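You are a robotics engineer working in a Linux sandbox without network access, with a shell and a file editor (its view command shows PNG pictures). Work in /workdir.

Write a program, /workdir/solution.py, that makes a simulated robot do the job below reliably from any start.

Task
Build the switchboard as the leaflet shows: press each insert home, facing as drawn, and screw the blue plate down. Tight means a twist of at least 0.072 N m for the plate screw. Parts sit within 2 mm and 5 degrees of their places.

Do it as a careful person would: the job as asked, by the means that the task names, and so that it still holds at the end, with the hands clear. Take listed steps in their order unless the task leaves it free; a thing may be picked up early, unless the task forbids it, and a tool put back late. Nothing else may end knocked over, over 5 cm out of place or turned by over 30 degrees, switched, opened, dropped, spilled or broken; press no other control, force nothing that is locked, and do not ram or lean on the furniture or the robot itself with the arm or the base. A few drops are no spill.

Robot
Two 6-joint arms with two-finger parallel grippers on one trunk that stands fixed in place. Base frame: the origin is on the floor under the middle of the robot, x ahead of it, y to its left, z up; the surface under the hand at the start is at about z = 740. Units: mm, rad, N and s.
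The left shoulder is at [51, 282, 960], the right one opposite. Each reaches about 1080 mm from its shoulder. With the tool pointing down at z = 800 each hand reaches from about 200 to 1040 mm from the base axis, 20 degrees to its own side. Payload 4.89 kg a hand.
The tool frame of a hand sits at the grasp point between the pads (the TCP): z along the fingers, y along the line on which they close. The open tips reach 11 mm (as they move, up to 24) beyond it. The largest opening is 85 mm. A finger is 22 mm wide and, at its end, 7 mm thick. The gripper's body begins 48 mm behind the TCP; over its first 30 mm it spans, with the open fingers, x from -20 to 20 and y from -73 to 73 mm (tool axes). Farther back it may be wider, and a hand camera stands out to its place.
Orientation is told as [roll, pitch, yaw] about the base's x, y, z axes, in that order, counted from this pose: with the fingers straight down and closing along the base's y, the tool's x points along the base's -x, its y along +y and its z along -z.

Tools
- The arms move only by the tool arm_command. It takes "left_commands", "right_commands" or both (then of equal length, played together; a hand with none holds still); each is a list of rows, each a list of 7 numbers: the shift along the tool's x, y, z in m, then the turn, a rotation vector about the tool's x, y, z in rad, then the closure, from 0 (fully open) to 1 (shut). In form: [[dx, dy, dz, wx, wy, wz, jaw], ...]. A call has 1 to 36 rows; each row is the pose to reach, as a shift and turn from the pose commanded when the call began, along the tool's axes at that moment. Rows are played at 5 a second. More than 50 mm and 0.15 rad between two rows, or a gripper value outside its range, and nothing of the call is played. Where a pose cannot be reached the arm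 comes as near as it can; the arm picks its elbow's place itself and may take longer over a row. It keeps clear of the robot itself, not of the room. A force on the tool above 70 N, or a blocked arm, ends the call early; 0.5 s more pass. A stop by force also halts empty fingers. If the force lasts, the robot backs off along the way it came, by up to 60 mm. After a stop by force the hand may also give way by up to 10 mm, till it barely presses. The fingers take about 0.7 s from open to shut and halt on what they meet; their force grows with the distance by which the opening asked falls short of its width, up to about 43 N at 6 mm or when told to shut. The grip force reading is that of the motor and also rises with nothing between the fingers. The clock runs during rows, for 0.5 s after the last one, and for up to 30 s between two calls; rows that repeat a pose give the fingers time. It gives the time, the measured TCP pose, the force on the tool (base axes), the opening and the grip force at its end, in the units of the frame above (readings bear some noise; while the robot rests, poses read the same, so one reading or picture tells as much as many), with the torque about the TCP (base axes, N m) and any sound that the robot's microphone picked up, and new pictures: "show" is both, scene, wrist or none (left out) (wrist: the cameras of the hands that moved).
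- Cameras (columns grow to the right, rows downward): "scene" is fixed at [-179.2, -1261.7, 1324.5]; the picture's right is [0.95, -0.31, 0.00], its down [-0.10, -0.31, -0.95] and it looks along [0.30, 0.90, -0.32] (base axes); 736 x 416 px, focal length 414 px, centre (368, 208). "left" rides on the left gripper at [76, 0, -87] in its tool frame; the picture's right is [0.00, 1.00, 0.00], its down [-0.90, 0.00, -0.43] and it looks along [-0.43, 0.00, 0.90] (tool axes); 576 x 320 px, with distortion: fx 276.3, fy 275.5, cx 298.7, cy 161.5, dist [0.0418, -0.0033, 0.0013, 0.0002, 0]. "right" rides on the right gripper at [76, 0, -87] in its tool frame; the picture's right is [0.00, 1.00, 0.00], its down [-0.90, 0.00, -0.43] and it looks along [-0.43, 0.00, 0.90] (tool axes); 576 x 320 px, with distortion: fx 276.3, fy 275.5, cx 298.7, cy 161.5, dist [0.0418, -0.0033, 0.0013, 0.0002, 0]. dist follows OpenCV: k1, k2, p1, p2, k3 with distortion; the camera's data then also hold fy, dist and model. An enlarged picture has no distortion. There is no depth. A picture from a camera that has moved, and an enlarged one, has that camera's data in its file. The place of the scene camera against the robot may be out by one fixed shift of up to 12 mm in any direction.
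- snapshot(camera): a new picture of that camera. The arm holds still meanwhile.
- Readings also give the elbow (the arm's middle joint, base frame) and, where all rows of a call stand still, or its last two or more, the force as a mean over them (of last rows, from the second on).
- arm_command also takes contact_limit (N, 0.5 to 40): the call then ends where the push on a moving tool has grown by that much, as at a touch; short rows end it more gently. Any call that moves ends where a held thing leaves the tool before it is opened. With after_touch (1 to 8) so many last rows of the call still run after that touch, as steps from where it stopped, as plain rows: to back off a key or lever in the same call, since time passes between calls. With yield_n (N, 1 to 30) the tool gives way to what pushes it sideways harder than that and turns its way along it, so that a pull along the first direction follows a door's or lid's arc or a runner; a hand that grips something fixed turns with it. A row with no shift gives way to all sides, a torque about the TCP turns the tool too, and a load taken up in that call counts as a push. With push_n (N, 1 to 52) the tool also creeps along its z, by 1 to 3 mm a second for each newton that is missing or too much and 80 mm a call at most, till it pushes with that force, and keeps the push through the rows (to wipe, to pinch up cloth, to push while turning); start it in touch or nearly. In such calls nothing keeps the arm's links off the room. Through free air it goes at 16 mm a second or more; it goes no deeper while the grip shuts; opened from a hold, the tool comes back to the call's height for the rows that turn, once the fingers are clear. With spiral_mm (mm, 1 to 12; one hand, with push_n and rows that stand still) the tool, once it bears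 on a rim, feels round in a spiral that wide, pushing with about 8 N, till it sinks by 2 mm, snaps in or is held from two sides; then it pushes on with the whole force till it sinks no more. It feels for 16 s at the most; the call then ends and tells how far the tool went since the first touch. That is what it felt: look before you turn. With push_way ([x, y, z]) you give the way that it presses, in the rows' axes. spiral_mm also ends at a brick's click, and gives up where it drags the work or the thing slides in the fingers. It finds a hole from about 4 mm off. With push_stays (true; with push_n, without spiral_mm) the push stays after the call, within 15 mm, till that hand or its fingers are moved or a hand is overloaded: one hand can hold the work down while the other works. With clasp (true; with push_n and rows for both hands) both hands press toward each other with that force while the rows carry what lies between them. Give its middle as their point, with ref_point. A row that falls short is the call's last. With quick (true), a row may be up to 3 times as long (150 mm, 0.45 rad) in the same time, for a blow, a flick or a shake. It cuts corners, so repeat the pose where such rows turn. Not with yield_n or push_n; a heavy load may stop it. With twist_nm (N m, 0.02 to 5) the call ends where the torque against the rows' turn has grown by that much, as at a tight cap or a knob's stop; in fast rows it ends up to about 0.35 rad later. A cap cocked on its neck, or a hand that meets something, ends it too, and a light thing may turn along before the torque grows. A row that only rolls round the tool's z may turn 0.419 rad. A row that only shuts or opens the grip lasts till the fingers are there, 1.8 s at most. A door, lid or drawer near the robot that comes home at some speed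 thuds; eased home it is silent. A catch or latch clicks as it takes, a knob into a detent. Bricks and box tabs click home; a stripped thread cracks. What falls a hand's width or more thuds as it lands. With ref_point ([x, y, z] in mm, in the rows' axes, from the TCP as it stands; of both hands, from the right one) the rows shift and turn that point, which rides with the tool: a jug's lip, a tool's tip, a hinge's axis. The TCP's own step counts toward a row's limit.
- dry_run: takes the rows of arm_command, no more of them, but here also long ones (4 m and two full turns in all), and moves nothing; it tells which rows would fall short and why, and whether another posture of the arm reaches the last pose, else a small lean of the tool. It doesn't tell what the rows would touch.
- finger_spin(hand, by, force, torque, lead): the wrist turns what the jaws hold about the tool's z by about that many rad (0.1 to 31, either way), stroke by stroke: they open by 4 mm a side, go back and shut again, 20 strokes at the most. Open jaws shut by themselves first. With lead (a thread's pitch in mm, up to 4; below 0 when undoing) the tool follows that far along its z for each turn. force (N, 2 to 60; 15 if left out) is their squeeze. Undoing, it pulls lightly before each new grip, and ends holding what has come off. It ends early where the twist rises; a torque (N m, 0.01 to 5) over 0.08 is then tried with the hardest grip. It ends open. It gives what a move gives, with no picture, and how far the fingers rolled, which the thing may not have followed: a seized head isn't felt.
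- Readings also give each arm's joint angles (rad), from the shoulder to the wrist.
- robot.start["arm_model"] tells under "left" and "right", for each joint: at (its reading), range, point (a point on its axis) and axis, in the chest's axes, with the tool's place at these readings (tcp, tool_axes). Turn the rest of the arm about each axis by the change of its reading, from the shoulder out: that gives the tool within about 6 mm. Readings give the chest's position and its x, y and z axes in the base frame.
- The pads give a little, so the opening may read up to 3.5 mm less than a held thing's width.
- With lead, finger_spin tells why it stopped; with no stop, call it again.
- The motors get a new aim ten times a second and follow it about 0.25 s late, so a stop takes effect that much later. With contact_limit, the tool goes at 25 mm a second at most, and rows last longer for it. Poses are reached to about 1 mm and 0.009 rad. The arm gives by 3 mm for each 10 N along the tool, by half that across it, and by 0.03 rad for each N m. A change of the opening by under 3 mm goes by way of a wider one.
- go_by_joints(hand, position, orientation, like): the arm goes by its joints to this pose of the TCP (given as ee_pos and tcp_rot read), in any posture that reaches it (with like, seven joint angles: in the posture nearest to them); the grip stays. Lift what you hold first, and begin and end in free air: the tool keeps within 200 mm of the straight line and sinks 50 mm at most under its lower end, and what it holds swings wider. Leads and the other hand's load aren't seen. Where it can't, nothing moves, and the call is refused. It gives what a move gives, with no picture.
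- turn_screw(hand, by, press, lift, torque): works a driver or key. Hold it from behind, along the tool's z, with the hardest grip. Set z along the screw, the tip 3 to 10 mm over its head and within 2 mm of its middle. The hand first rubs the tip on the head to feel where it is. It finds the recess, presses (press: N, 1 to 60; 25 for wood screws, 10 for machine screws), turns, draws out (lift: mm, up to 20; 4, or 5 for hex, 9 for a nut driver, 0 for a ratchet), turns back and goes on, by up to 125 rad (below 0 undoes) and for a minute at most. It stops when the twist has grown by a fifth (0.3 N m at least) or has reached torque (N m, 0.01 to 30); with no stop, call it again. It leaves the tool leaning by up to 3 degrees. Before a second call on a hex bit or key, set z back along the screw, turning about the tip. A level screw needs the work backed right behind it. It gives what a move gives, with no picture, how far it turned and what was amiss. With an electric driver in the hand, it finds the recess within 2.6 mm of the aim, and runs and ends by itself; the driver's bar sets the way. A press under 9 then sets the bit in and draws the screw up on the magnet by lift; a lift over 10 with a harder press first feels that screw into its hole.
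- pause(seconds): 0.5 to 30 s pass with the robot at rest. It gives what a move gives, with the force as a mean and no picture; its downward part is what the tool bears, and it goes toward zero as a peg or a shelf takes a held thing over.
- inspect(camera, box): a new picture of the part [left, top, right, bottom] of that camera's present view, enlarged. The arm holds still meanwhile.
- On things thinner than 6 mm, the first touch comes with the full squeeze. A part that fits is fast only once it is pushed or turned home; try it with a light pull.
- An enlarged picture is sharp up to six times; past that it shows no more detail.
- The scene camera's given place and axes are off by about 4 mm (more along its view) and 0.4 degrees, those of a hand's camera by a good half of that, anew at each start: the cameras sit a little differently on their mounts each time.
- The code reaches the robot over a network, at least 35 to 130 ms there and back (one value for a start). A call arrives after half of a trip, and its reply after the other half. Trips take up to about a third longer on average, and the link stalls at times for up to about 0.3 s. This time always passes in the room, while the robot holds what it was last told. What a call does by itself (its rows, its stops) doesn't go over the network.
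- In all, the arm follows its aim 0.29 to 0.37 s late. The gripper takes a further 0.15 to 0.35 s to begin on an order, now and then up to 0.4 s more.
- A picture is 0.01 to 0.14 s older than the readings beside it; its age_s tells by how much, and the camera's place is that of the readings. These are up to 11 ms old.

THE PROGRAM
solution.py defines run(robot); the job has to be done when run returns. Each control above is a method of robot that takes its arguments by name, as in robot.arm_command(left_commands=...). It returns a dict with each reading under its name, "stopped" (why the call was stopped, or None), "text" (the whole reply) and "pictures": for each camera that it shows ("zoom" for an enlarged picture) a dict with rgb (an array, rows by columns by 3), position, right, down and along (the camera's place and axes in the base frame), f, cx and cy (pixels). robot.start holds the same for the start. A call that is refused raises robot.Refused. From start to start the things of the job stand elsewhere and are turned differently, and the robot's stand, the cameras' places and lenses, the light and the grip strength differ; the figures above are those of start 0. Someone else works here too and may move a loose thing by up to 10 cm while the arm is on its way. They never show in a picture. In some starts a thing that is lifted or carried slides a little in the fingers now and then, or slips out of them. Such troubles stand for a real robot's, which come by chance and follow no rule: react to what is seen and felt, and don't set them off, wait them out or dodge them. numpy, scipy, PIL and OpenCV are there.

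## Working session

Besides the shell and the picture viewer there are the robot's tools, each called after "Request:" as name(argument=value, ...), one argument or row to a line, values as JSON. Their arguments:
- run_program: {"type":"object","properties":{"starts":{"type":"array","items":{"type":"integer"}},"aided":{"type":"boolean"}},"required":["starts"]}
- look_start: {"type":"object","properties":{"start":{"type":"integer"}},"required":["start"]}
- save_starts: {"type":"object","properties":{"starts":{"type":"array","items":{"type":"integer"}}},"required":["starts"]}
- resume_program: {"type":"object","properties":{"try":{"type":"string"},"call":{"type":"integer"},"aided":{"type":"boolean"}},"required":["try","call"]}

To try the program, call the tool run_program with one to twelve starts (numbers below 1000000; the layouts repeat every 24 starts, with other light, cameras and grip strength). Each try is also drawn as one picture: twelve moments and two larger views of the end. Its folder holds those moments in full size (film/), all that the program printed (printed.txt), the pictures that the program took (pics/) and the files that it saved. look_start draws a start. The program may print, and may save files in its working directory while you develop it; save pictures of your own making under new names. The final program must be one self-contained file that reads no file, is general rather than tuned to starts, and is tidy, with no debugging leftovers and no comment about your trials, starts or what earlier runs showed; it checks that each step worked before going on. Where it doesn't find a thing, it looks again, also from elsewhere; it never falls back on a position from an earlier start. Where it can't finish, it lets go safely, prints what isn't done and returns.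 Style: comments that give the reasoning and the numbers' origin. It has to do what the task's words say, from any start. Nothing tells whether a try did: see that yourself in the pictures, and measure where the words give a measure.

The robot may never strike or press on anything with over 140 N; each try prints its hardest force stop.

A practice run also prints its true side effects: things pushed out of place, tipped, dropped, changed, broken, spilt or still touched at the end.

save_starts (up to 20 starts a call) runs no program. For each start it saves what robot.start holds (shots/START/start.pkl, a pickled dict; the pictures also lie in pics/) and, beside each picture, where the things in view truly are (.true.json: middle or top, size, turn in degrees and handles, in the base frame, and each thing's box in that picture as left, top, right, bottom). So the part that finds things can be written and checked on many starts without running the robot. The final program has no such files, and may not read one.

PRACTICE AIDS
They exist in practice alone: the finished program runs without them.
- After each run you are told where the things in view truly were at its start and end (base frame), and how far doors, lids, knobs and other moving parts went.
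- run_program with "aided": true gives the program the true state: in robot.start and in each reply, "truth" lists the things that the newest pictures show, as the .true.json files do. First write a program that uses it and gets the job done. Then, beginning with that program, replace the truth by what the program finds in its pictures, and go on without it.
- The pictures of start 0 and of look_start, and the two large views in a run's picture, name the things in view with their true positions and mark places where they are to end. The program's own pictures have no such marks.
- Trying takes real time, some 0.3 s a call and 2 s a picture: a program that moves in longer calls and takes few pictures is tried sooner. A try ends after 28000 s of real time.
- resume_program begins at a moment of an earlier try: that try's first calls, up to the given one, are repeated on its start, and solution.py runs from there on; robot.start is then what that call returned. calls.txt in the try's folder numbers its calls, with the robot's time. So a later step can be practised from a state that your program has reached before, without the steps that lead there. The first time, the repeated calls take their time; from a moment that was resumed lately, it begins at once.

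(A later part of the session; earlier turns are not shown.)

View /tmp/a.png

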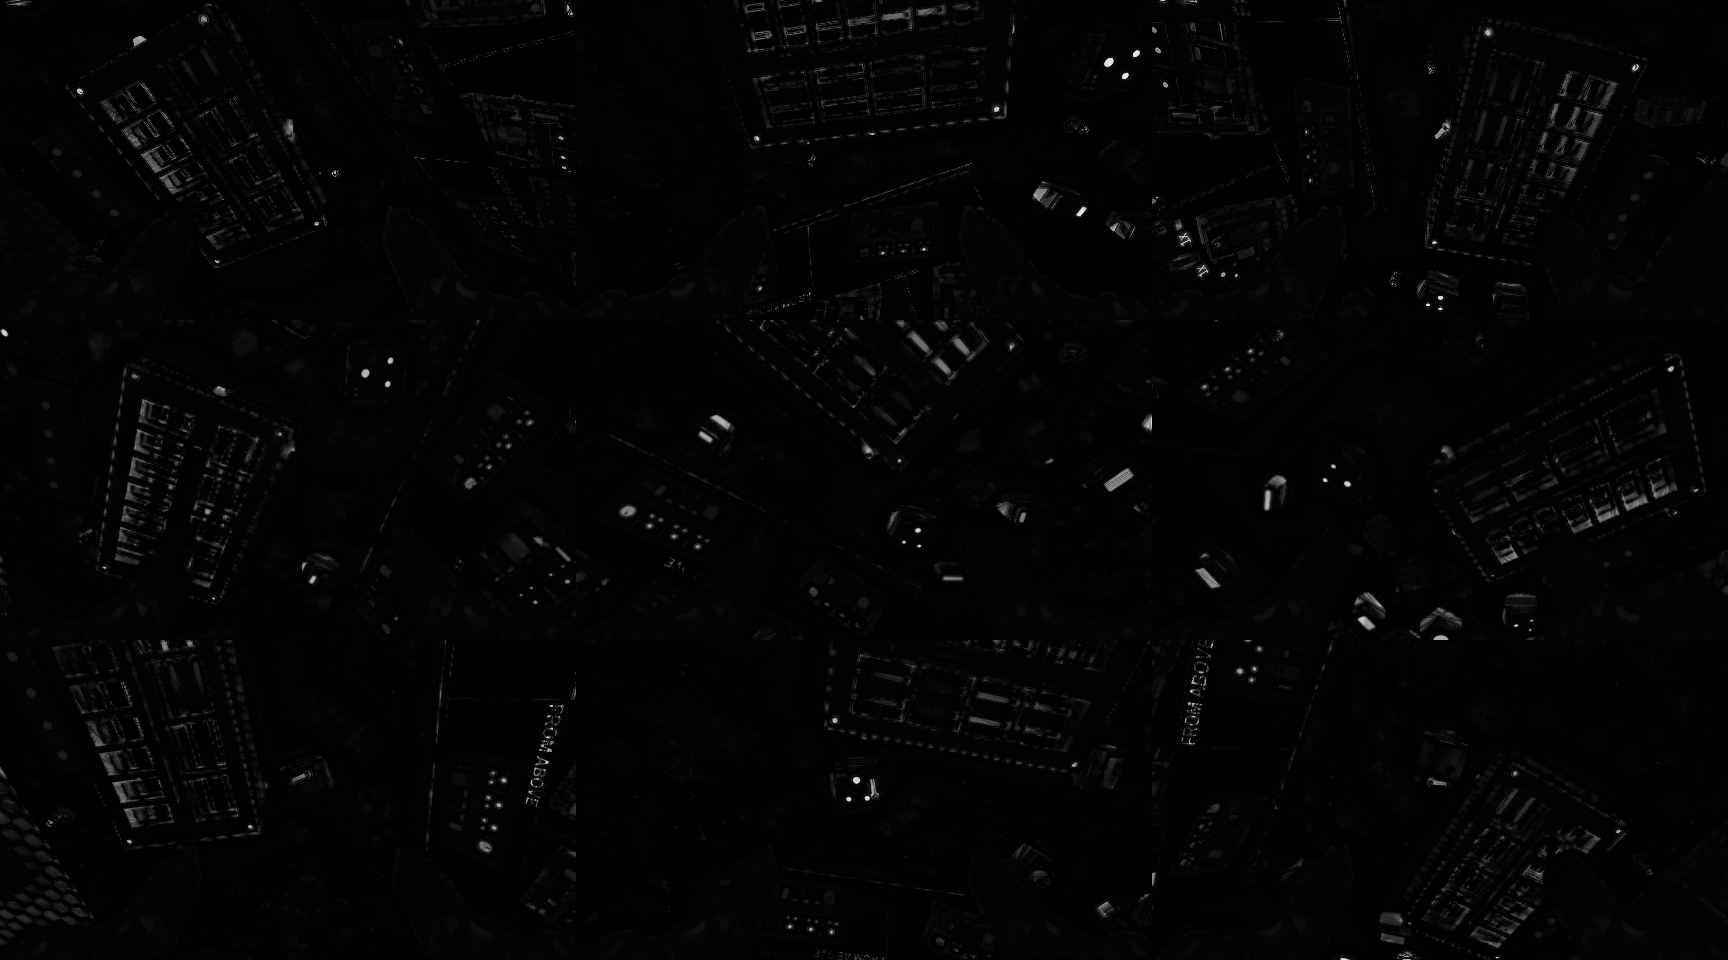

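```bash
cd /workdir && wc -l src/*.py && cat src/10_basics.py src/20_shapes.py
```

```text
    69 src/10_basics.py
   291 src/20_shapes.py
   208 src/30_vision.py
   275 src/35_search.py
    79 src/37_bench.py
   280 src/40_arm.py
   282 src/42_place.py
   227 src/45_plan.py
   517 src/50_job.py
  2228 total
"""Builds the switchboard of the leaflet: twelve inserts, the blue plate and its four screws.

Units are mm, rad, N and s.  A pose is a 4 x 4 matrix.  A thing's own frame has its origin in
the middle of its underside, z up, and y toward the side that the leaflet draws at the top.
"""
import collections
import functools
import itertools
import math

import cv2
import numpy as np
from scipy.ndimage import gaussian_filter1d
from scipy.optimize import least_squares
from scipy.spatial.transform import Rotation

TABLE = 740.0                                   # height of the bench, as the task gives it
UP = np.array([0.0, 0.0, 1.0])


# ------------------------------------------------------------------------------------ poses

def shift(x=0.0, y=0.0, z=0.0):
    pose = np.eye(4)
    pose[:3, 3] = x, y, z
    return pose


def turn(x=0.0, y=0.0, z=0.0):
    """The turn by a rotation vector."""
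    pose = np.eye(4)
    pose[:3, :3] = cv2.Rodrigues(np.array([x, y, z], float))[0]
    return pose


def inverse(pose):
    return np.linalg.inv(pose)


def carry(pose, points):
    return np.asarray(points, float) @ pose[:3, :3].T + pose[:3, 3]


def rotation_of(pose):
    return Rotation.from_matrix(pose[:3, :3]).as_rotvec()


def yaw_of(pose):
    return math.atan2(-pose[0, 1], pose[1, 1])


def wrap(angle):
    return (angle + math.pi) % (2 * math.pi) - math.pi


def norm(vector):
    return float(np.linalg.norm(vector))


def gap(a, b):
    """Distance and angle between two poses."""
    return norm(a[:3, 3] - b[:3, 3]), norm(rotation_of(inverse(a) @ b))


def on_table(x, y, yaw=0.0):
    return shift(x, y, TABLE) @ turn(z=yaw)


DOWN = np.diag([-1.0, 1.0, -1.0, 1.0])          # the tool with roll, pitch and yaw at 0


# ----------------------------------------------------------------------------------- shapes

# Colours as a camera shows them, as a share of the bare bench's colour.
BENCH = (1.0, 1.0, 1.0)
CREAM = (1.07, 1.06, 1.02)
WHITE = (1.07, 1.07, 1.08)
BLACK = (0.27, 0.26, 0.28)
HOLE = (0.2, 0.19, 0.19)
GREY = (0.46, 0.46, 0.52)
STEEL = (0.55, 0.55, 0.57)
RED = (0.9, 0.35, 0.35)
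GREEN = (0.35, 0.79, 0.42)
BLUE = (0.42, 0.52, 0.88)
SKY = (0.39, 0.72, 0.98)
WOOD = (0.64, 0.44, 0.35)
BRASS = (1.1, 0.9, 0.4)
ORANGE = (1.3, 0.72, 0.45)
SHAFT = (1.3, 1.3, 1.3)
SIDE_LIGHT = 0.69                               # an upright face against one that looks up


class Shape:
    """A thing as coloured blocks and upright rods, with points along their edges."""

    def __init__(self, name, size, spacing=2.5, facings=1):
        self.name, self.size = name, np.array(size, float)
        self.spacing = spacing                  # between edge points
        self.facings = facings                  # 2 if it looks the same after half a turn
        self.blocks, self.rods = np.zeros((0, 9)), np.zeros((0, 8))
        self.points, self.tangents = np.zeros((0, 3)), np.zeros((0, 3))

    def add_edge(self, points, tangents):
        self.points = np.vstack([self.points, points])
        self.tangents = np.vstack([self.tangents, np.broadcast_to(tangents, points.shape)])

    def block(self, x, y, width, length, bottom, top, colour, edges=True):
        low = np.array([x - width / 2, y - length / 2, bottom])
        high = np.array([x + width / 2, y + length / 2, top])
        self.blocks = np.vstack([self.blocks, [*low, *high, *colour]])
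        flat = top - bottom < 0.5               # a print has one outline, not two
        for axis in range((2 if flat else 3) if edges else 0):
            count = max(4 if flat else 1, round((high - low)[axis] / self.spacing))
            ends = [(low[k],) if k == axis else (top,) if flat and k == 2 else (low[k], high[k])
                    for k in range(3)]
            for start in itertools.product(*ends):
                steps = (np.arange(count) + 0.5) / count * (high - low)[axis]
                self.add_edge(start + np.outer(steps, np.eye(3)[axis]), np.eye(3)[axis])
        return self

    def rod(self, x, y, radius, bottom, top, colour):
        self.rods = np.vstack([self.rods, [x, y, radius, bottom, top, *colour]])
        angle = np.linspace(0, 2 * math.pi, max(12, round(7 * radius / self.spacing)), False)
        c, s = np.cos(angle), np.sin(angle)
        for z in (top,) if top - bottom < 0.5 else (bottom, top):
            self.add_edge(np.c_[x + radius * c, y + radius * s, z + 0 * c], np.c_[-s, c, 0 * c])
        return self

    def merge(self, part, offset):
        """Takes in another shape, shifted by offset."""
        x, y, z = offset
        self.blocks = np.vstack([self.blocks, part.blocks + [x, y, z, x, y, z, 0, 0, 0]])
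        self.rods = np.vstack([self.rods, part.rods + [x, y, 0, z, z, 0, 0, 0]])
        self.add_edge(part.points + offset, part.tangents)

    def boxes(self):
        """The lowest and the highest corner of each block and rod."""
        return np.reshape([*self.blocks[:, :6], *([x - r, y - r, low, x + r, y + r, top]
                                                  for x, y, r, low, top in self.rods[:, :5])],
                          (-1, 2, 3))

    def outline(self, eye):
        """Edge points and their directions, with the flanks of the rods as seen from eye."""
        points, tangents = [self.points], [self.tangents]
        for x, y, radius, bottom, top in self.rods[:, :5]:
            distance = math.hypot(eye[0] - x, eye[1] - y)
            if top - bottom > 2 and distance > 2 * radius:
                z = np.arange(bottom + 0.8, top - 0.5, self.spacing / 2)
                for side in (-1, 1):
                    a = math.atan2(eye[1] - y, eye[0] - x) + side * math.acos(radius / distance)
                    points.append(np.outer(z, UP) + [x + radius * math.cos(a),
                                                     y + radius * math.sin(a), 0])
                    tangents.append(np.tile(UP, (len(z), 1)))
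        return np.vstack(points), np.vstack(tangents)

    def cast(self, eye, rays, up):
        """How far each ray (own frame) goes till it meets the thing, and the colour there."""
        rays = np.where(abs(rays) < 1e-9, 1e-9, rays)
        depths, lights = [], []
        if len(self.blocks):
            enter, leave, rise = -np.inf, np.inf, 0.0
            for axis in range(3):
                a = (self.blocks[:, axis] - eye[axis]) / rays[:, axis, None]
                b = (self.blocks[:, axis + 3] - eye[axis]) / rays[:, axis, None]
                near = np.minimum(a, b)
                rise = np.where(near > enter, -np.sign(rays[:, axis, None]) * up[axis], rise)
                enter, leave = np.maximum(enter, near), np.minimum(leave, np.maximum(a, b))
            depths.append(np.where((enter < leave) & (enter > 0), enter, np.inf))
            lights.append(rise)
        if len(self.rods):
            x, y, radius, bottom, top = self.rods[:, :5].T
            dx, dy, dz = rays.T[:, :, None]
            level = dx * dx + dy * dy
            abreast = ((x - eye[0]) * dx + (y - eye[1]) * dy) / level
            inside = abreast ** 2 - ((x - eye[0]) ** 2 + (y - eye[1]) ** 2 - radius ** 2) / level
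            half = np.sqrt(np.maximum(inside, 0))
            a, b = (bottom - eye[2]) / dz, (top - eye[2]) / dz
            enter = np.maximum(abreast - half, np.minimum(a, b))
            leave = np.minimum(abreast + half, np.maximum(a, b))
            depths.append(np.where((enter < leave) & (enter > 0), enter, np.inf))
            lights.append(np.where(enter > abreast - half, -np.sign(dz) * up[2], 0.0))
        depths, lights = np.hstack(depths), np.hstack(lights)
        first, index = depths.argmin(1), np.arange(len(rays))
        light = SIDE_LIGHT + (1 - SIDE_LIGHT) * np.clip(lights[index, first], 0, 1)
        colours = np.vstack([self.blocks[:, 6:], self.rods[:, 5:]])
        return depths[index, first], colours[first] * light[:, None]


def middle(shape, pose):
    return carry(pose, [0, 0, shape.size[2] / 2])


def corners(shape, pose):
    half = shape.size / 2
    return carry(pose, list(itertools.product((-half[0], half[0]), (-half[1], half[1]),
                                              (0, shape.size[2]))))


# All sizes below were measured in enlarged pictures taken from several sides.
WIDE, NARROW = 44.6, 21.6                       # an insert's footprint: WIDE long, either across
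FOOT, CAP = 14.0, 30.0                          # tops of its dark foot and of its cap
PRINT = 0.002                                   # thickness given to a print or a painted hole


def insert_shape(name, width, height, colour, facings=1):
    shape = Shape(name, (width, WIDE, height), facings=facings)
    shape.block(0, 0, width, WIDE, 0, FOOT, BLACK)
    return shape.block(0, 0, width, WIDE, FOOT, CAP, colour) if colour else shape


def socket_shape():
    shape = insert_shape("socket", WIDE, CAP, CREAM)
    for x, y, radius in (0, 10.8, 3.8), (-9.4, -9.5, 2.85), (9.4, -9.5, 2.85):
        shape.rod(x, y, radius, CAP, CAP + PRINT, HOLE)
    return shape


def regulator_shape():
    shape = insert_shape("regulator", WIDE, 39, CREAM).rod(0, 0, 11.2, CAP, 39, GREY)
    return shape.block(0, 5.6, 3.0, 10.0, 39, 39 + PRINT, WHITE)


def switch_shape(name, colour, mark):
    # The rocker slopes, so only the top of its raised end is modelled, for the mark.
    shape = insert_shape(name, NARROW, 34, colour)
    shape.block(0, 12, 18, 12, 33, 33.2, colour, False)
    return shape.block(0, 13, 12, 5, 33.2, 33.2 + PRINT, mark)


def lamp_shape():
    return insert_shape("pilot lamp", NARROW, 32, CREAM, 2).block(0, 0, 13, 26, CAP, 31.6, GREEN)


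def outlet_shape():
    shape = insert_shape("charging outlet", NARROW, CAP, BLACK, 2)
    for y in -10, 10:
        shape.block(0, y, 14, 6.5, CAP, CAP + PRINT, WHITE)
        shape.block(0, y, 12.4, 4.8, CAP, CAP + 2 * PRINT, BLACK, False)
        shape.block(0, y, 11, 2, CAP, CAP + 3 * PRINT, BLUE, False)
    return shape


FUSE_FLOOR = 18.0                               # the floor of the fuse base's pocket


def fuse_base_shape():
    shape = insert_shape("fuse base", NARROW, CAP, None, 2)
    shape.block(0, 0, NARROW, WIDE, FOOT, FUSE_FLOOR, CREAM)
    shape.block(0, 0, 15, 33, FUSE_FLOOR, FUSE_FLOOR + PRINT, np.multiply(CREAM, 0.64), False)
    for side in -1, 1:
        shape.block(side * 9.1, 0, 3.4, WIDE, FUSE_FLOOR, CAP, CREAM)
        shape.block(0, side * 19.35, NARROW, 5.9, FUSE_FLOOR, CAP, CREAM)
    return shape


def bridge_shape():
    shape = Shape("fuse bridge", (14, 32, 24), 2.0, 2).block(0, 0, 13.8, 31.8, 0, 24, WHITE)
    return shape.block(0, 0, 5, 26, 24, 24 + PRINT, BLUE)


SHANK, HEAD, PITCH = 16.0, 4.3, 0.8             # lengths of an M5 plate screw
SAG = 0.15                                      # its slope when it lies on its head's rim


def screw_shape():
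    shape = Shape("screw", (9, 9, SHANK + HEAD), 1.2)      # its head mirrors the bench
    shape.rod(0, 0, 2.4, 0.9, SHANK, STEEL).rod(0, 0, 4.5, SHANK, SHANK + HEAD - 0.8, BENCH)
    shape.rod(0, 0, 3.7, SHANK + HEAD - 0.4, SHANK + HEAD, WHITE)
    return shape.rod(0, 0, 2.85, SHANK + HEAD, SHANK + HEAD + PRINT, STEEL)


BIT = 15.7                                      # the length of the screwdriver's black tip


def driver_shape():
    """The screwdriver, standing on its tip.  Its bright shaft mirrors whatever is round it."""
    shape, bottom = Shape("screwdriver", (33, 33, 206), 3.0), 0.0
    for top, radius, colour in (
            (1.0, 1.0, BLACK), (2.0, 1.8, BLACK), (BIT, 2.6, BLACK), (45, 2.9, SHAFT),
            (75, 2.9, SHAFT), (102.5, 2.9, SHAFT), (105, 9.5, ORANGE), (127, 12.8, ORANGE),
            (133, 13.1, BLACK), (139, 14.4, BLACK), (147, 15.6, BLACK), (190, 16.5, BLACK),
            (198, 15.8, ORANGE), (203, 12.0, ORANGE), (206, 6.5, ORANGE)):
        shape.rod(0, 0, radius, bottom, top, colour)
        bottom = top
    return shape


RIM, FLOOR, BAY_TOP = 34.0, 14.0, 25.0          # heights in the base: frame, bay floor, bay walls
ROW = 34.0                                      # the two rows lie at y = +ROW and -ROW
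WIDE_BAYS = [(x, ROW) for x in (-78, -26, 26, 78)]
NARROW_BAYS = [(x, -ROW) for x in range(-87, 88, 29)]
HOLES = [(-114, -66), (114, 66), (114, -66), (-114, 66)]        # crosswise, as one tightens them


def base_shape():
    shape = Shape("base", (244, 148, RIM), 5.0)
    shape.block(0, 0, 212, 122, 0, FLOOR, BLACK, False)
    for side in -1, 1:
        shape.block(0, side * 67.5, 244, 13, 0, RIM, WOOD)
        shape.block(side * 114, 0, 16, 148, 0, RIM, WOOD)
    for x, y in HOLES:
        shape.rod(x, y, 2.4, RIM, RIM + PRINT, HOLE)
    for bays, width in (WIDE_BAYS, WIDE), (NARROW_BAYS, NARROW):
        row = bays[0][1]
        for side in -1, 1:
            for x, _ in bays:
                shape.block(x, row + side * 11, width, 3.9, FLOOR, FLOOR + PRINT, BRASS)
            shape.block(0, row + side * 24, 204, 3, FLOOR, BAY_TOP, BLACK, False)
        pitch = bays[1][0] - bays[0][0]
        for x in np.arange(len(bays) + 1) * pitch + bays[0][0] - pitch / 2:
            shape.block(x, row, pitch - width - 0.6, 45, FLOOR, BAY_TOP - 1, BLACK, False)
    return shape


SHEET, RIB, RIB_TOP = 3.0, 7.0, 12.0            # the plate's thickness; its rib's width and top


def plate_shape():
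    shape = Shape("plate", (244, 148, RIB_TOP), 5.0)
    shape.block(0, 0, 240, 21.6, 0, SHEET, SKY).block(0, 0, 150, RIB, SHEET, RIB_TOP, SKY)
    for side in -1, 1:
        shape.block(0, side * 65.6, 244, 16.8, 0, SHEET, SKY)
    for bays, window in (WIDE_BAYS, 46.4), (NARROW_BAYS, 23.4):
        sides = [-122] + [x + k * window / 2 for x, _ in bays for k in (-1, 1)] + [122]
        for left, right in zip(sides[::2], sides[1::2]):
            shape.block((left + right) / 2, bays[0][1], right - left, 68, 0, SHEET, SKY)
    for x, y in HOLES:
        shape.rod(x, y, 2.9, SHEET, SHEET + PRINT, (0.6, 0.6, 0.6))
    return shape


SOCKET, REGULATOR, FUSE_BASE = socket_shape(), regulator_shape(), fuse_base_shape()
MAIN_SWITCH = switch_shape("main switch", RED, WHITE)
SWITCH = switch_shape("cream switch", CREAM, RED)
LAMP, OUTLET, BRIDGE, SCREW = lamp_shape(), outlet_shape(), bridge_shape(), screw_shape()
BASE, PLATE, DRIVER = base_shape(), plate_shape(), driver_shape()

# The leaflet's steps 2 to 6 in their order: each insert with its seat in the base's frame.
INSERTS = [(shape, shift(*bay, FLOOR)) for shape, bay in zip(
    [SOCKET, SOCKET, SOCKET, REGULATOR,
     FUSE_BASE, MAIN_SWITCH, SWITCH, SWITCH, SWITCH, LAMP, OUTLET], WIDE_BAYS + NARROW_BAYS)]
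INSERTS.append((BRIDGE, shift(*NARROW_BAYS[0], FLOOR + FUSE_FLOOR)))


def tip_depth(opening):
    """How far the finger tips reach beyond the TCP (felt on the bench at these openings)."""
    return float(np.interp(opening, [0, 13, 25, 42, 55, 68, 85],
                           [23.9, 24.2, 24.0, 22.2, 19.8, 16.8, 10.9]))


def finger_shape(opening):
    """The fingers and their links in the tool's frame, for what they hide in a picture."""
    shape, tip = Shape("fingers", (40, 240, 0)), tip_depth(opening)
    # Each piece: from and to (back from the tip), its width, and how far it stands out.
    for front, back, width, out in ((-0.5, 20, 23, 8), (20, 38, 24, 15), (38, 55, 28, 31),
                                    (55, 80, 40, 33)):
        for side in -1, 1:
            shape.block(0, side * (opening + out - 1) / 2, width, out + 1, tip - back,
                        tip - front, BLACK, False)
    return shape
```

```bash
cd /workdir && cat src/35_search.py src/37_bench.py
```

```text
# ----------------------------------------------------------------------------------- search

def bench_colour(rgb):
    """The bare bench's colour at each pixel: the smoothed mean of the bright, plain pixels."""
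    small = cv2.resize(rgb, None, fx=0.25, fy=0.25, interpolation=cv2.INTER_AREA)
    light = small.min(2)
    field = np.median(small[light >= 0.7 * np.percentile(light, 90)], 0)
    for spread in 0.3, 0.2:
        ratio = np.log((small + 1) / (field + 1))
        plain = (abs(ratio.mean(2)) < spread) & (np.ptp(ratio, axis=2) < 0.08)
        weight = plain.astype(np.float32)
        field = ((cv2.GaussianBlur(small * weight[..., None], (0, 0), 12) + 0.01 * field)
                 / (cv2.GaussianBlur(weight, (0, 0), 12)[..., None] + 0.01))
    return cv2.resize(field.astype(np.float32), rgb.shape[1::-1]) + 1


def tones(colours):
    """Colours in units where 1 is a plain difference: 35 % in brightness, or 15 % in hue."""
    logs = np.log(np.asarray(colours, np.float32) + 0.15)
    light = logs.mean(-1, keepdims=True)
    return (logs - light) / 0.15 + light / 0.6


def mismatch(seen, meant):
    """From 0 for like tones up to 1, so that no odd pixel outweighs the others.  Blur and glare
    pale a strong colour, so it may be off by 0.4 of its own distance from the bench's."""
    off, strength = seen - meant, meant - PLAIN
    square = np.einsum("...k,...k", off, off)
    return square / (square + 1 + 0.16 * np.einsum("...k,...k", strength, strength))


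PLAIN = tones(BENCH)
FAR = 1e4                                       # the depth where nothing known is in the way


class Evidence:
    """What a view shows beyond the things whose places are known; if asked, only the specks."""

    def __init__(self, view, scene, specks=False):
        self.view, self.eye = view, view.camera[:3, 3]
        pixels = np.mgrid[0.5:view.height:2, 0.5:view.width:2].transpose(1, 2, 0)[..., ::-1]
        rays = view.rays(pixels.reshape(-1, 2))
        depth, colour, hand = (
            cv2.resize(layer.reshape(*pixels.shape[:2], -1).astype(np.float32),
                       (view.width, view.height), interpolation=cv2.INTER_NEAREST)
            for layer in (*render(scene, self.eye, rays), render(view.blinds, self.eye, rays)[0]))
        # The hand is drawn only roughly, so it is taken to hide 6 px more all round.
        self.depth = np.minimum(depth, cv2.erode(np.minimum(hand, FAR), np.ones((13, 13))))
        tone = tones(view.rgb / bench_colour(view.rgb))
        colour = cv2.GaussianBlur(colour, (0, 0), 1.0)
        # What is known may lie in a soft shadow, and be 2 px off.
        shaded = tones(0.8 * colour)
        self.odd = np.min([mismatch(tone, tones(colour))]
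                          + [mismatch(tone, np.roll(shaded, step, (0, 1)))
                             for step in ((0, 0), (2, 0), (-2, 0), (0, 2), (0, -2))], 0)
        self.news = (tone - tones(colour)) * np.where(depth < FAR, self.odd ** 2, 1)[..., None]
        if specks:                              # a screw is up to 25 px long; lines and rims go on
            wide, lines = cv2.dilate(self.odd, disc(2)), 0
            for angle in np.arange(16) * math.pi / 16:
                x, y = np.rint(17 * heading(angle)).astype(int).tolist()
                line = cv2.line(np.zeros((35, 35), np.uint8), (17 - x, 17 - y), (17 + x, 17 + y), 1)
                lines = np.maximum(lines, cv2.morphologyEx(wide, cv2.MORPH_OPEN, line))
            share = np.clip(1 - lines / (wide + 0.01), 0, 1)
            self.odd, self.news = self.odd * share, self.news * share[..., None]
        self.layers = np.dstack([tone, self.odd])

    def read(self, layer, points, within=5.0):
        """A layer's values at points of the room, and which points nothing known hides."""
        pixels = self.view.pixels(points).astype(np.float32)
        depth = cv2.remap(self.depth, pixels, None, cv2.INTER_NEAREST)
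        distance = np.sqrt(np.einsum("...k,...k", points - self.eye, points - self.eye))
        return (cv2.remap(layer, pixels, None, cv2.INTER_LINEAR),
                (depth > distance - within) & self.view.inside(pixels))


def grid_of(low, high, step, level):
    y, x = np.mgrid[low[1]:high[1] + step / 2:step, low[0]:high[0] + step / 2:step]
    return np.dstack([x, y, np.full(x.shape, level)])


def scan(evidence, shape, way, low, high, count, allowed=lambda spots: True):
    """Tries a shape, resting that way, at every place and heading between low and high.

    The views are laid over each other at the height of its top, and compared with the shape
    drawn likewise.  Gives the best poses, each with its correlation.
    """
    box = corners(shape, way)
    step, level = min(shape.size.max() / 24, 4.0), box[:, 2].max()
    if is_round(shape):                         # it has no flat top that would show
        step, level = max(step, 1.2), box[:, 2].mean()
    pad = math.ceil((np.linalg.norm(box[:, :2], axis=1).max() + 7) / step)
    margin = np.full(2, pad * step)
    spots = grid_of(-margin, margin, step, level)
    drawn = 0
    for angle in np.arange(6) * math.pi / 3:
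        eye = np.append(180 * heading(angle), level + 360)
        rays = (spots - eye).reshape(-1, 3)
        colour = render([(shape, way)], eye, rays / np.linalg.norm(rays, axis=1)[:, None])[1]
        drawn += tones(cv2.GaussianBlur(colour.reshape(spots.shape), (0, 0), 0.8)) / 6
    window = np.float32((abs(spots[..., :2]) < box[:, :2].max(0) + 6).all(2))
    if shape is DRIVER:                         # other things may stand close beside its shaft
        window = cv2.dilate(np.float32(np.linalg.norm(drawn - PLAIN, axis=2) > 0.8), disc(1))

    spots = grid_of(low - margin, high + margin, step, level)
    picture, seen = np.zeros(spots.shape, np.float32), np.zeros(spots.shape[:2], np.float32)
    for item in evidence:
        news, free = item.read(item.news, spots)
        weight = free * (400 / np.linalg.norm(spots - item.eye, axis=2)) ** 4    # near is sharp
        picture += weight[..., None] * news
        seen += weight
    picture /= seen[..., None] + 0.05
    layers = [*cv2.split(picture), (picture ** 2).sum(2)]

    facings = shape.facings if abs(way[2, 2]) > 0.9 else 1
    yaws = np.arange(0, 2 * math.pi / facings, min(math.pi / 18, 12 / shape.size.max()))
    scores = []
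    for yaw in yaws[:1] if shape is SCREW and way[2, 2] > 0.9 else yaws:
        spin = cv2.getRotationMatrix2D((pad, pad), -math.degrees(yaw), 1)
        mask, model = (cv2.warpAffine(layer, spin, window.shape, borderMode=cv2.BORDER_REPLICATE)
                       for layer in (window, drawn))
        mask /= mask.sum()
        model -= np.tensordot(mask, model, 2)
        *means, square = (cv2.matchTemplate(layer, mask, cv2.TM_CCORR) for layer in layers)
        shared = cv2.matchTemplate(picture, model * mask[..., None], cv2.TM_CCORR)
        scores.append(2 * shared / (square - sum(mean ** 2 for mean in means)
                                    + (mask[..., None] * model ** 2).sum()))
    best, found = np.max(scores, 0) * allowed(spots[pad:-pad, pad:-pad]), []
    while len(found) < count and best.max() > 0.25:
        i, j = np.unravel_index(best.argmax(), best.shape)
        yaw = yaws[np.argmax([score[i, j] for score in scores])]
        found.append((shift(*spots[i + pad, j + pad, :2]) @ turn(z=yaw) @ way, best[i, j]))
        cv2.circle(best, (int(j), int(i)), round(0.45 * shape.size.max() / step), 0, -1)
    return found


@functools.lru_cache(None)
def samples(shape):
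    """Patches of a shape's surface: places, normals, tones when level and upright, and areas."""
    step = math.sqrt(shape.size @ np.roll(shape.size, 1)) / 18          # about 650 patches
    centre, rows = shape.size * UP / 2, []
    for axis, side in itertools.product(range(3), (-1, 1)):
        normal, u, v = np.roll(np.diag(shape.size), -axis, 0)
        normal = side * normal / shape.size[axis]
        counts = np.array([max(2, round(norm(edge) / step)) for edge in (u, v)])
        shares = (np.array(list(np.ndindex(*counts))) + 0.5) / counts - 0.5
        eye = centre + 1e5 * normal
        rays = (centre + shares @ [u, v] - eye) / 1e5
        depths, colours = shape.cast(eye, rays, normal)
        rows += [[*(eye + ray * depth), *normal, *tones(colour), *tones(colour * SIDE_LIGHT),
                  norm(u) * norm(v) / counts.prod()]
                 for ray, depth, colour in zip(rays, depths, colours) if depth < np.inf]
    rows = np.array(rows, np.float32)
    # Small marks tell the shapes apart, so a rare colour counts for more.
    _, colour, count = np.unique(rows[:, 6:9], axis=0, return_inverse=True, return_counts=True)
    rows[:, 12] *= np.minimum(np.sqrt(count.max() / count), 4)[colour.ravel()]
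    return np.split(rows, [3, 6, 9, 12], 1)


def gains(evidence, shape, poses):
    """For many poses: how much of what is odd in the views the shape's patches would explain."""
    points, normals, level, upright, area = samples(shape)
    poses = poses.astype(np.float32)
    spots = points @ poses[:, :3, :3].transpose(0, 2, 1) + poses[:, None, :3, 3]
    meant = upright + np.clip(poses[:, 2, :3] @ normals.T, 0, 1)[..., None] * (level - upright)
    total = 0
    for item in evidence:
        layers, free = item.read(item.layers, spots, 3.0)
        sight = np.einsum("nk,nkj->nj", item.eye - poses[:, :3, 3], poses[:, :3, :3])
        facing = np.maximum(sight @ normals.T, 0) / np.linalg.norm(sight, axis=1)[:, None]
        total += ((layers[..., 3] - mismatch(layers[..., :3], meant)) * facing * free) @ area[:, 0]
    return total


def breed(evidence, shape, spots, chance):
    """Finds a thing that may lie anyhow on others, near one of the spots.

    Of many random poses the best ones, no two alike, are kept and varied ever less.
    """
    size, centre = shape.size.max(), shift(z=shape.size[2] / 2)
    ways = np.array(resting(shape)) @ centre
    poses = ways[chance.integers(len(ways), size=3000)]
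    spin = Rotation.from_rotvec(np.outer(chance.uniform(-math.pi, math.pi, len(poses)), UP))
    poses[:, :3, :3] = spin.as_matrix() @ poses[:, :3, :3]
    poses[:, :3, 3] += spots[chance.integers(len(spots), size=len(poses))]
    for vary, count in zip(np.geomspace(1, 0.08, 12), np.geomspace(50, 5, 12)):
        noise = vary * chance.normal(size=(len(poses), 6))
        noise[::30] = 0
        poses[:, :3, 3] += noise[:, :3] * size / 8
        noise[:, 3:] *= min(0.3, 15 / size)
        poses[:, :3, :3] = Rotation.from_rotvec(noise[:, 3:]).as_matrix() @ poses[:, :3, :3]
        rest, best = poses[np.argsort(-gains(evidence, shape, poses @ inverse(centre)))], []
        while len(rest) and len(best) < count:
            best.append(rest[0])
            rest = rest[(np.linalg.norm((rest - rest[0])[:, :3, 3], axis=1) > size / 3)
                        | (np.einsum("nij,ij->n", rest[:, :3, :3], rest[0, :3, :3]) < 2.6)]
        poses = np.repeat(best, 30, 0)
    return list(best @ inverse(centre))


def is_flat(shape):
    return shape.size[0] == BASE.size[0]


def is_round(shape):
    return not len(shape.blocks)


def resting(shape):
    """The ways that a shape can rest on a level face, over the origin; first the usual one."""
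    if is_flat(shape):
        return [np.eye(4)]
    if shape is DRIVER:                         # on its handle, the tip toward x and a little down
        return [shift(z=12.0) @ turn(y=0.06 - math.pi / 2) @ shift(z=-shape.size[2] / 2)]
    if shape is SCREW:
        return [np.eye(4), shift(z=3.7) @ turn(y=math.pi / 2 - SAG) @ shift(z=-shape.size[2] / 2)]
    size = np.minimum(shape.size, [99, 99, CAP])
    turns = [np.eye(4), turn(y=math.pi / 2), turn(x=math.pi / 2), turn(y=math.pi)]
    return [shift(z=abs(way[2, :3]) @ size / 2) @ way @ shift(z=-size[2] / 2) for way in turns]


def twins(shape, pose):
    """The pose, and those in which the shape fills the same room but shows other marks."""
    if is_round(shape):
        return [pose]
    count = (4 if shape.size[0] == shape.size[1] else 2) // shape.facings
    poses = [pose @ turn(z=2 * math.pi * k / count) for k in range(count)]
    if pose[2, 2] < 0.7:
        poses += [pose @ shift(z=min(shape.size[2], CAP)) @ turn(y=math.pi) for pose in poses]
    return poses


def tilt_of(pose):
    return math.acos(np.clip(pose[2, 2], -1, 1))


def is_level(shape, pose):
    """Whether a pose is one of those in which a thing rests on the bench itself."""
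    return any(abs(way[2, 3] + TABLE - pose[2, 3]) < 5 and abs(way[2, 2] - pose[2, 2]) < 1e-6
               for way in resting(shape))


def leeway(shape, pose, loose=False):
    """How far a thing may be off its pose.  One view tells the distance of a small thing only
    to 2 mm, so its height and tilt are kept unless it is to be fitted loose."""
    spin = 0.0 if shape is SCREW and tilt_of(pose) < 0.1 else 1.0
    if loose:
        return 30, 30, 6, 0.2, 0.2, spin
    return 30, 30, 0.7 if is_flat(shape) else 0.05, 0, 0, spin


def ripple(view, pose):
    """How plainly a screw's thread shows: by how many grey levels its shank ripples more at the
    thread's pitch than at others."""
    eye, z = carry(inverse(pose), view.camera[:3, 3]), np.arange(1.5, SHANK - 1.5, 0.1)
    lines = [[[*2.3 * heading(math.atan2(eye[1], eye[0]) + aside), height] for height in z]
             for aside in (-0.5, -0.25, 0, 0.25, 0.5)]
    grey = view.colours(view.pixels(carry(pose, lines))).mean(2) * np.hanning(len(z))
    waves = np.exp(2j * math.pi * np.outer(z, [1, 0.75, 1.25]) / PITCH)
    own, *others = 4 * abs(grey @ waves).mean(0) / len(z)
    return own - max(others)


def recognise(views, shape, pose, others, reach):
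    """Fits a shape near a pose, in all the ways that it may face.  Gives pose and grade."""
    reach = max(reach, 8) if shape is DRIVER else reach         # a long thing's ends lie farther off
    views = [view for view in views if view.inside(view.pixels(middle(shape, pose)))]
    loose = len(views) > 1 and (shape is DRIVER or not is_level(shape, pose))
    freedom = leeway(shape, pose, loose)
    swing = freedom[5] * min(0.2, 2 * reach / shape.size.max())
    judge = mildly if shape in (SCREW, BRIDGE) else strictly    # no other part has their outline
    return max((fit(views, shape, sweep(views, shape, twin, reach, swing, others), freedom,
                    (4, 2.5, 1.2, 0.6)[not loose:], others, judge=judge)
                for twin in twins(shape, pose)), key=lambda result: result[1])


# ---------------------------------------------------------------------------- the bench's map

def disc(radius):
    return cv2.getStructuringElement(cv2.MORPH_ELLIPSE, (2 * round(radius) + 1,) * 2)


class Bench:
    """A map of the bench: where it is bare, and how high what else stands there may be."""

    CELL, LOW, HIGH = 2.0, np.array([100.0, -1000.0]), np.array([1500.0, 1000.0])
    SMALL, TALL = 28.0, 275.0                   # heights taken for small things, and for a leaflet

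    def __init__(self):
        self.grid = grid_of(self.LOW, self.HIGH, self.CELL, TABLE)
        self.bare = np.zeros(self.grid.shape[:2], np.uint8)
        self.open = self.bare == 0              # where there is mostly bare bench near by
        self.aside = self.bare == 0             # where there is no large thing, or only its rim
        self.clutter = np.full(self.bare.shape, TABLE, np.float32)

    def cells(self, points):
        return np.rint((points[..., :2] - self.LOW) / self.CELL).astype(np.int32)

    def under(self, layer, points):
        cells = self.cells(points).clip(0, np.array(layer.shape[::-1]) - 1)
        return layer[cells[..., 1], cells[..., 0]]

    def grown(self, layer, by):
        """The layer spread by that many mm; below 0 it shrinks."""
        return (cv2.dilate if by > 0 else cv2.erode)(layer, disc(abs(by) / self.CELL))

    def heights(self, scene):
        """The height of the known things in each cell."""
        pieces = [carry(pose, list(itertools.product(*box.T)))
                  for shape, pose in scene for box in shape.boxes()]
        layer = np.full(self.bare.shape, TABLE, np.float32)
        for piece in sorted(pieces, key=lambda piece: piece[:, 2].max()):
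            cv2.fillConvexPoly(layer, cv2.convexHull(self.cells(piece)), piece[:, 2].max())
        return layer

    def learn(self, evidence, scene):
        """Takes as bare what most views show so; the known things are kept apart."""
        plain, seen = np.zeros((2, *self.bare.shape))
        for item in evidence:
            odd, free = item.read(cv2.dilate(item.odd, disc(1)), self.grid)
            plain += free & (odd < 0.4)
            seen += free
        known = self.grown((self.heights(scene) > TABLE).astype(np.uint8), 12)
        taken, mixed = (plain <= seen / 2) * (1 - known), (plain < seen) * (1 - known)
        # White paper looks like the bench, but its print shifts from view to view.  So what is
        # odd in any view is joined over gaps of 50 mm; if 110 mm across, it is a large thing.
        joined = self.grown(self.grown(taken | mixed, 25), -25) * (1 - known)
        large = self.grown(self.grown(joined, -55), 80) * joined
        self.bare = 1 - (taken | large)
        self.aside = self.grown(large, -40) == 0
        self.open = self.aside & (cv2.blur(np.float32(taken), (20, 20)) < 0.3)
        # A mat or the floor is odd in all views.  Other large things at the back are taken for
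        # leaflets, which have a blank rim 25 mm wide and lean back at 70 degrees.
        flat = self.grown(self.grown((plain == 0) * (seen > 0) * (1 - known), -40), 70)
        upright = self.grown(self.grown(joined * (1 - flat), -50), 75) * joined * (1 - flat)
        upright = self.grown(self.grown(upright, 60), -35)
        columns = np.nonzero(known)[1]
        upright[:, :round(columns.mean())] = 0
        upright[:, columns.max() + round(150 / self.CELL):] = 1         # there may be a wall
        upright *= np.cumsum(known[:, ::-1], 1)[:, ::-1] == 0           # none before a part
        rise = 2.75 * self.CELL * np.cumsum(np.maximum.accumulate(upright, 1), 1)
        self.clutter = TABLE + np.clip(rise, self.SMALL * (1 - self.bare), self.TALL)

    def may_hold(self, shape):
        """Where to look for a shape.  Print and clutter have many specks that pass for screws;
        a larger thing that was missed at first is itself on the map, as clutter."""
        return self.open if shape is SCREW else self.aside | (shape in (PLATE, DRIVER))

    def free_spots(self, scene, room):
        """Places with at least that much bare bench all round, 40 mm apart, and their room."""
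        free = self.bare * (np.maximum(self.heights(scene), self.clutter) <= TABLE)
        space = cv2.distanceTransform(free, cv2.DIST_L2, 5)[::20, ::20] * self.CELL
        return self.grid[::20, ::20][space > room], space[space > room]
```

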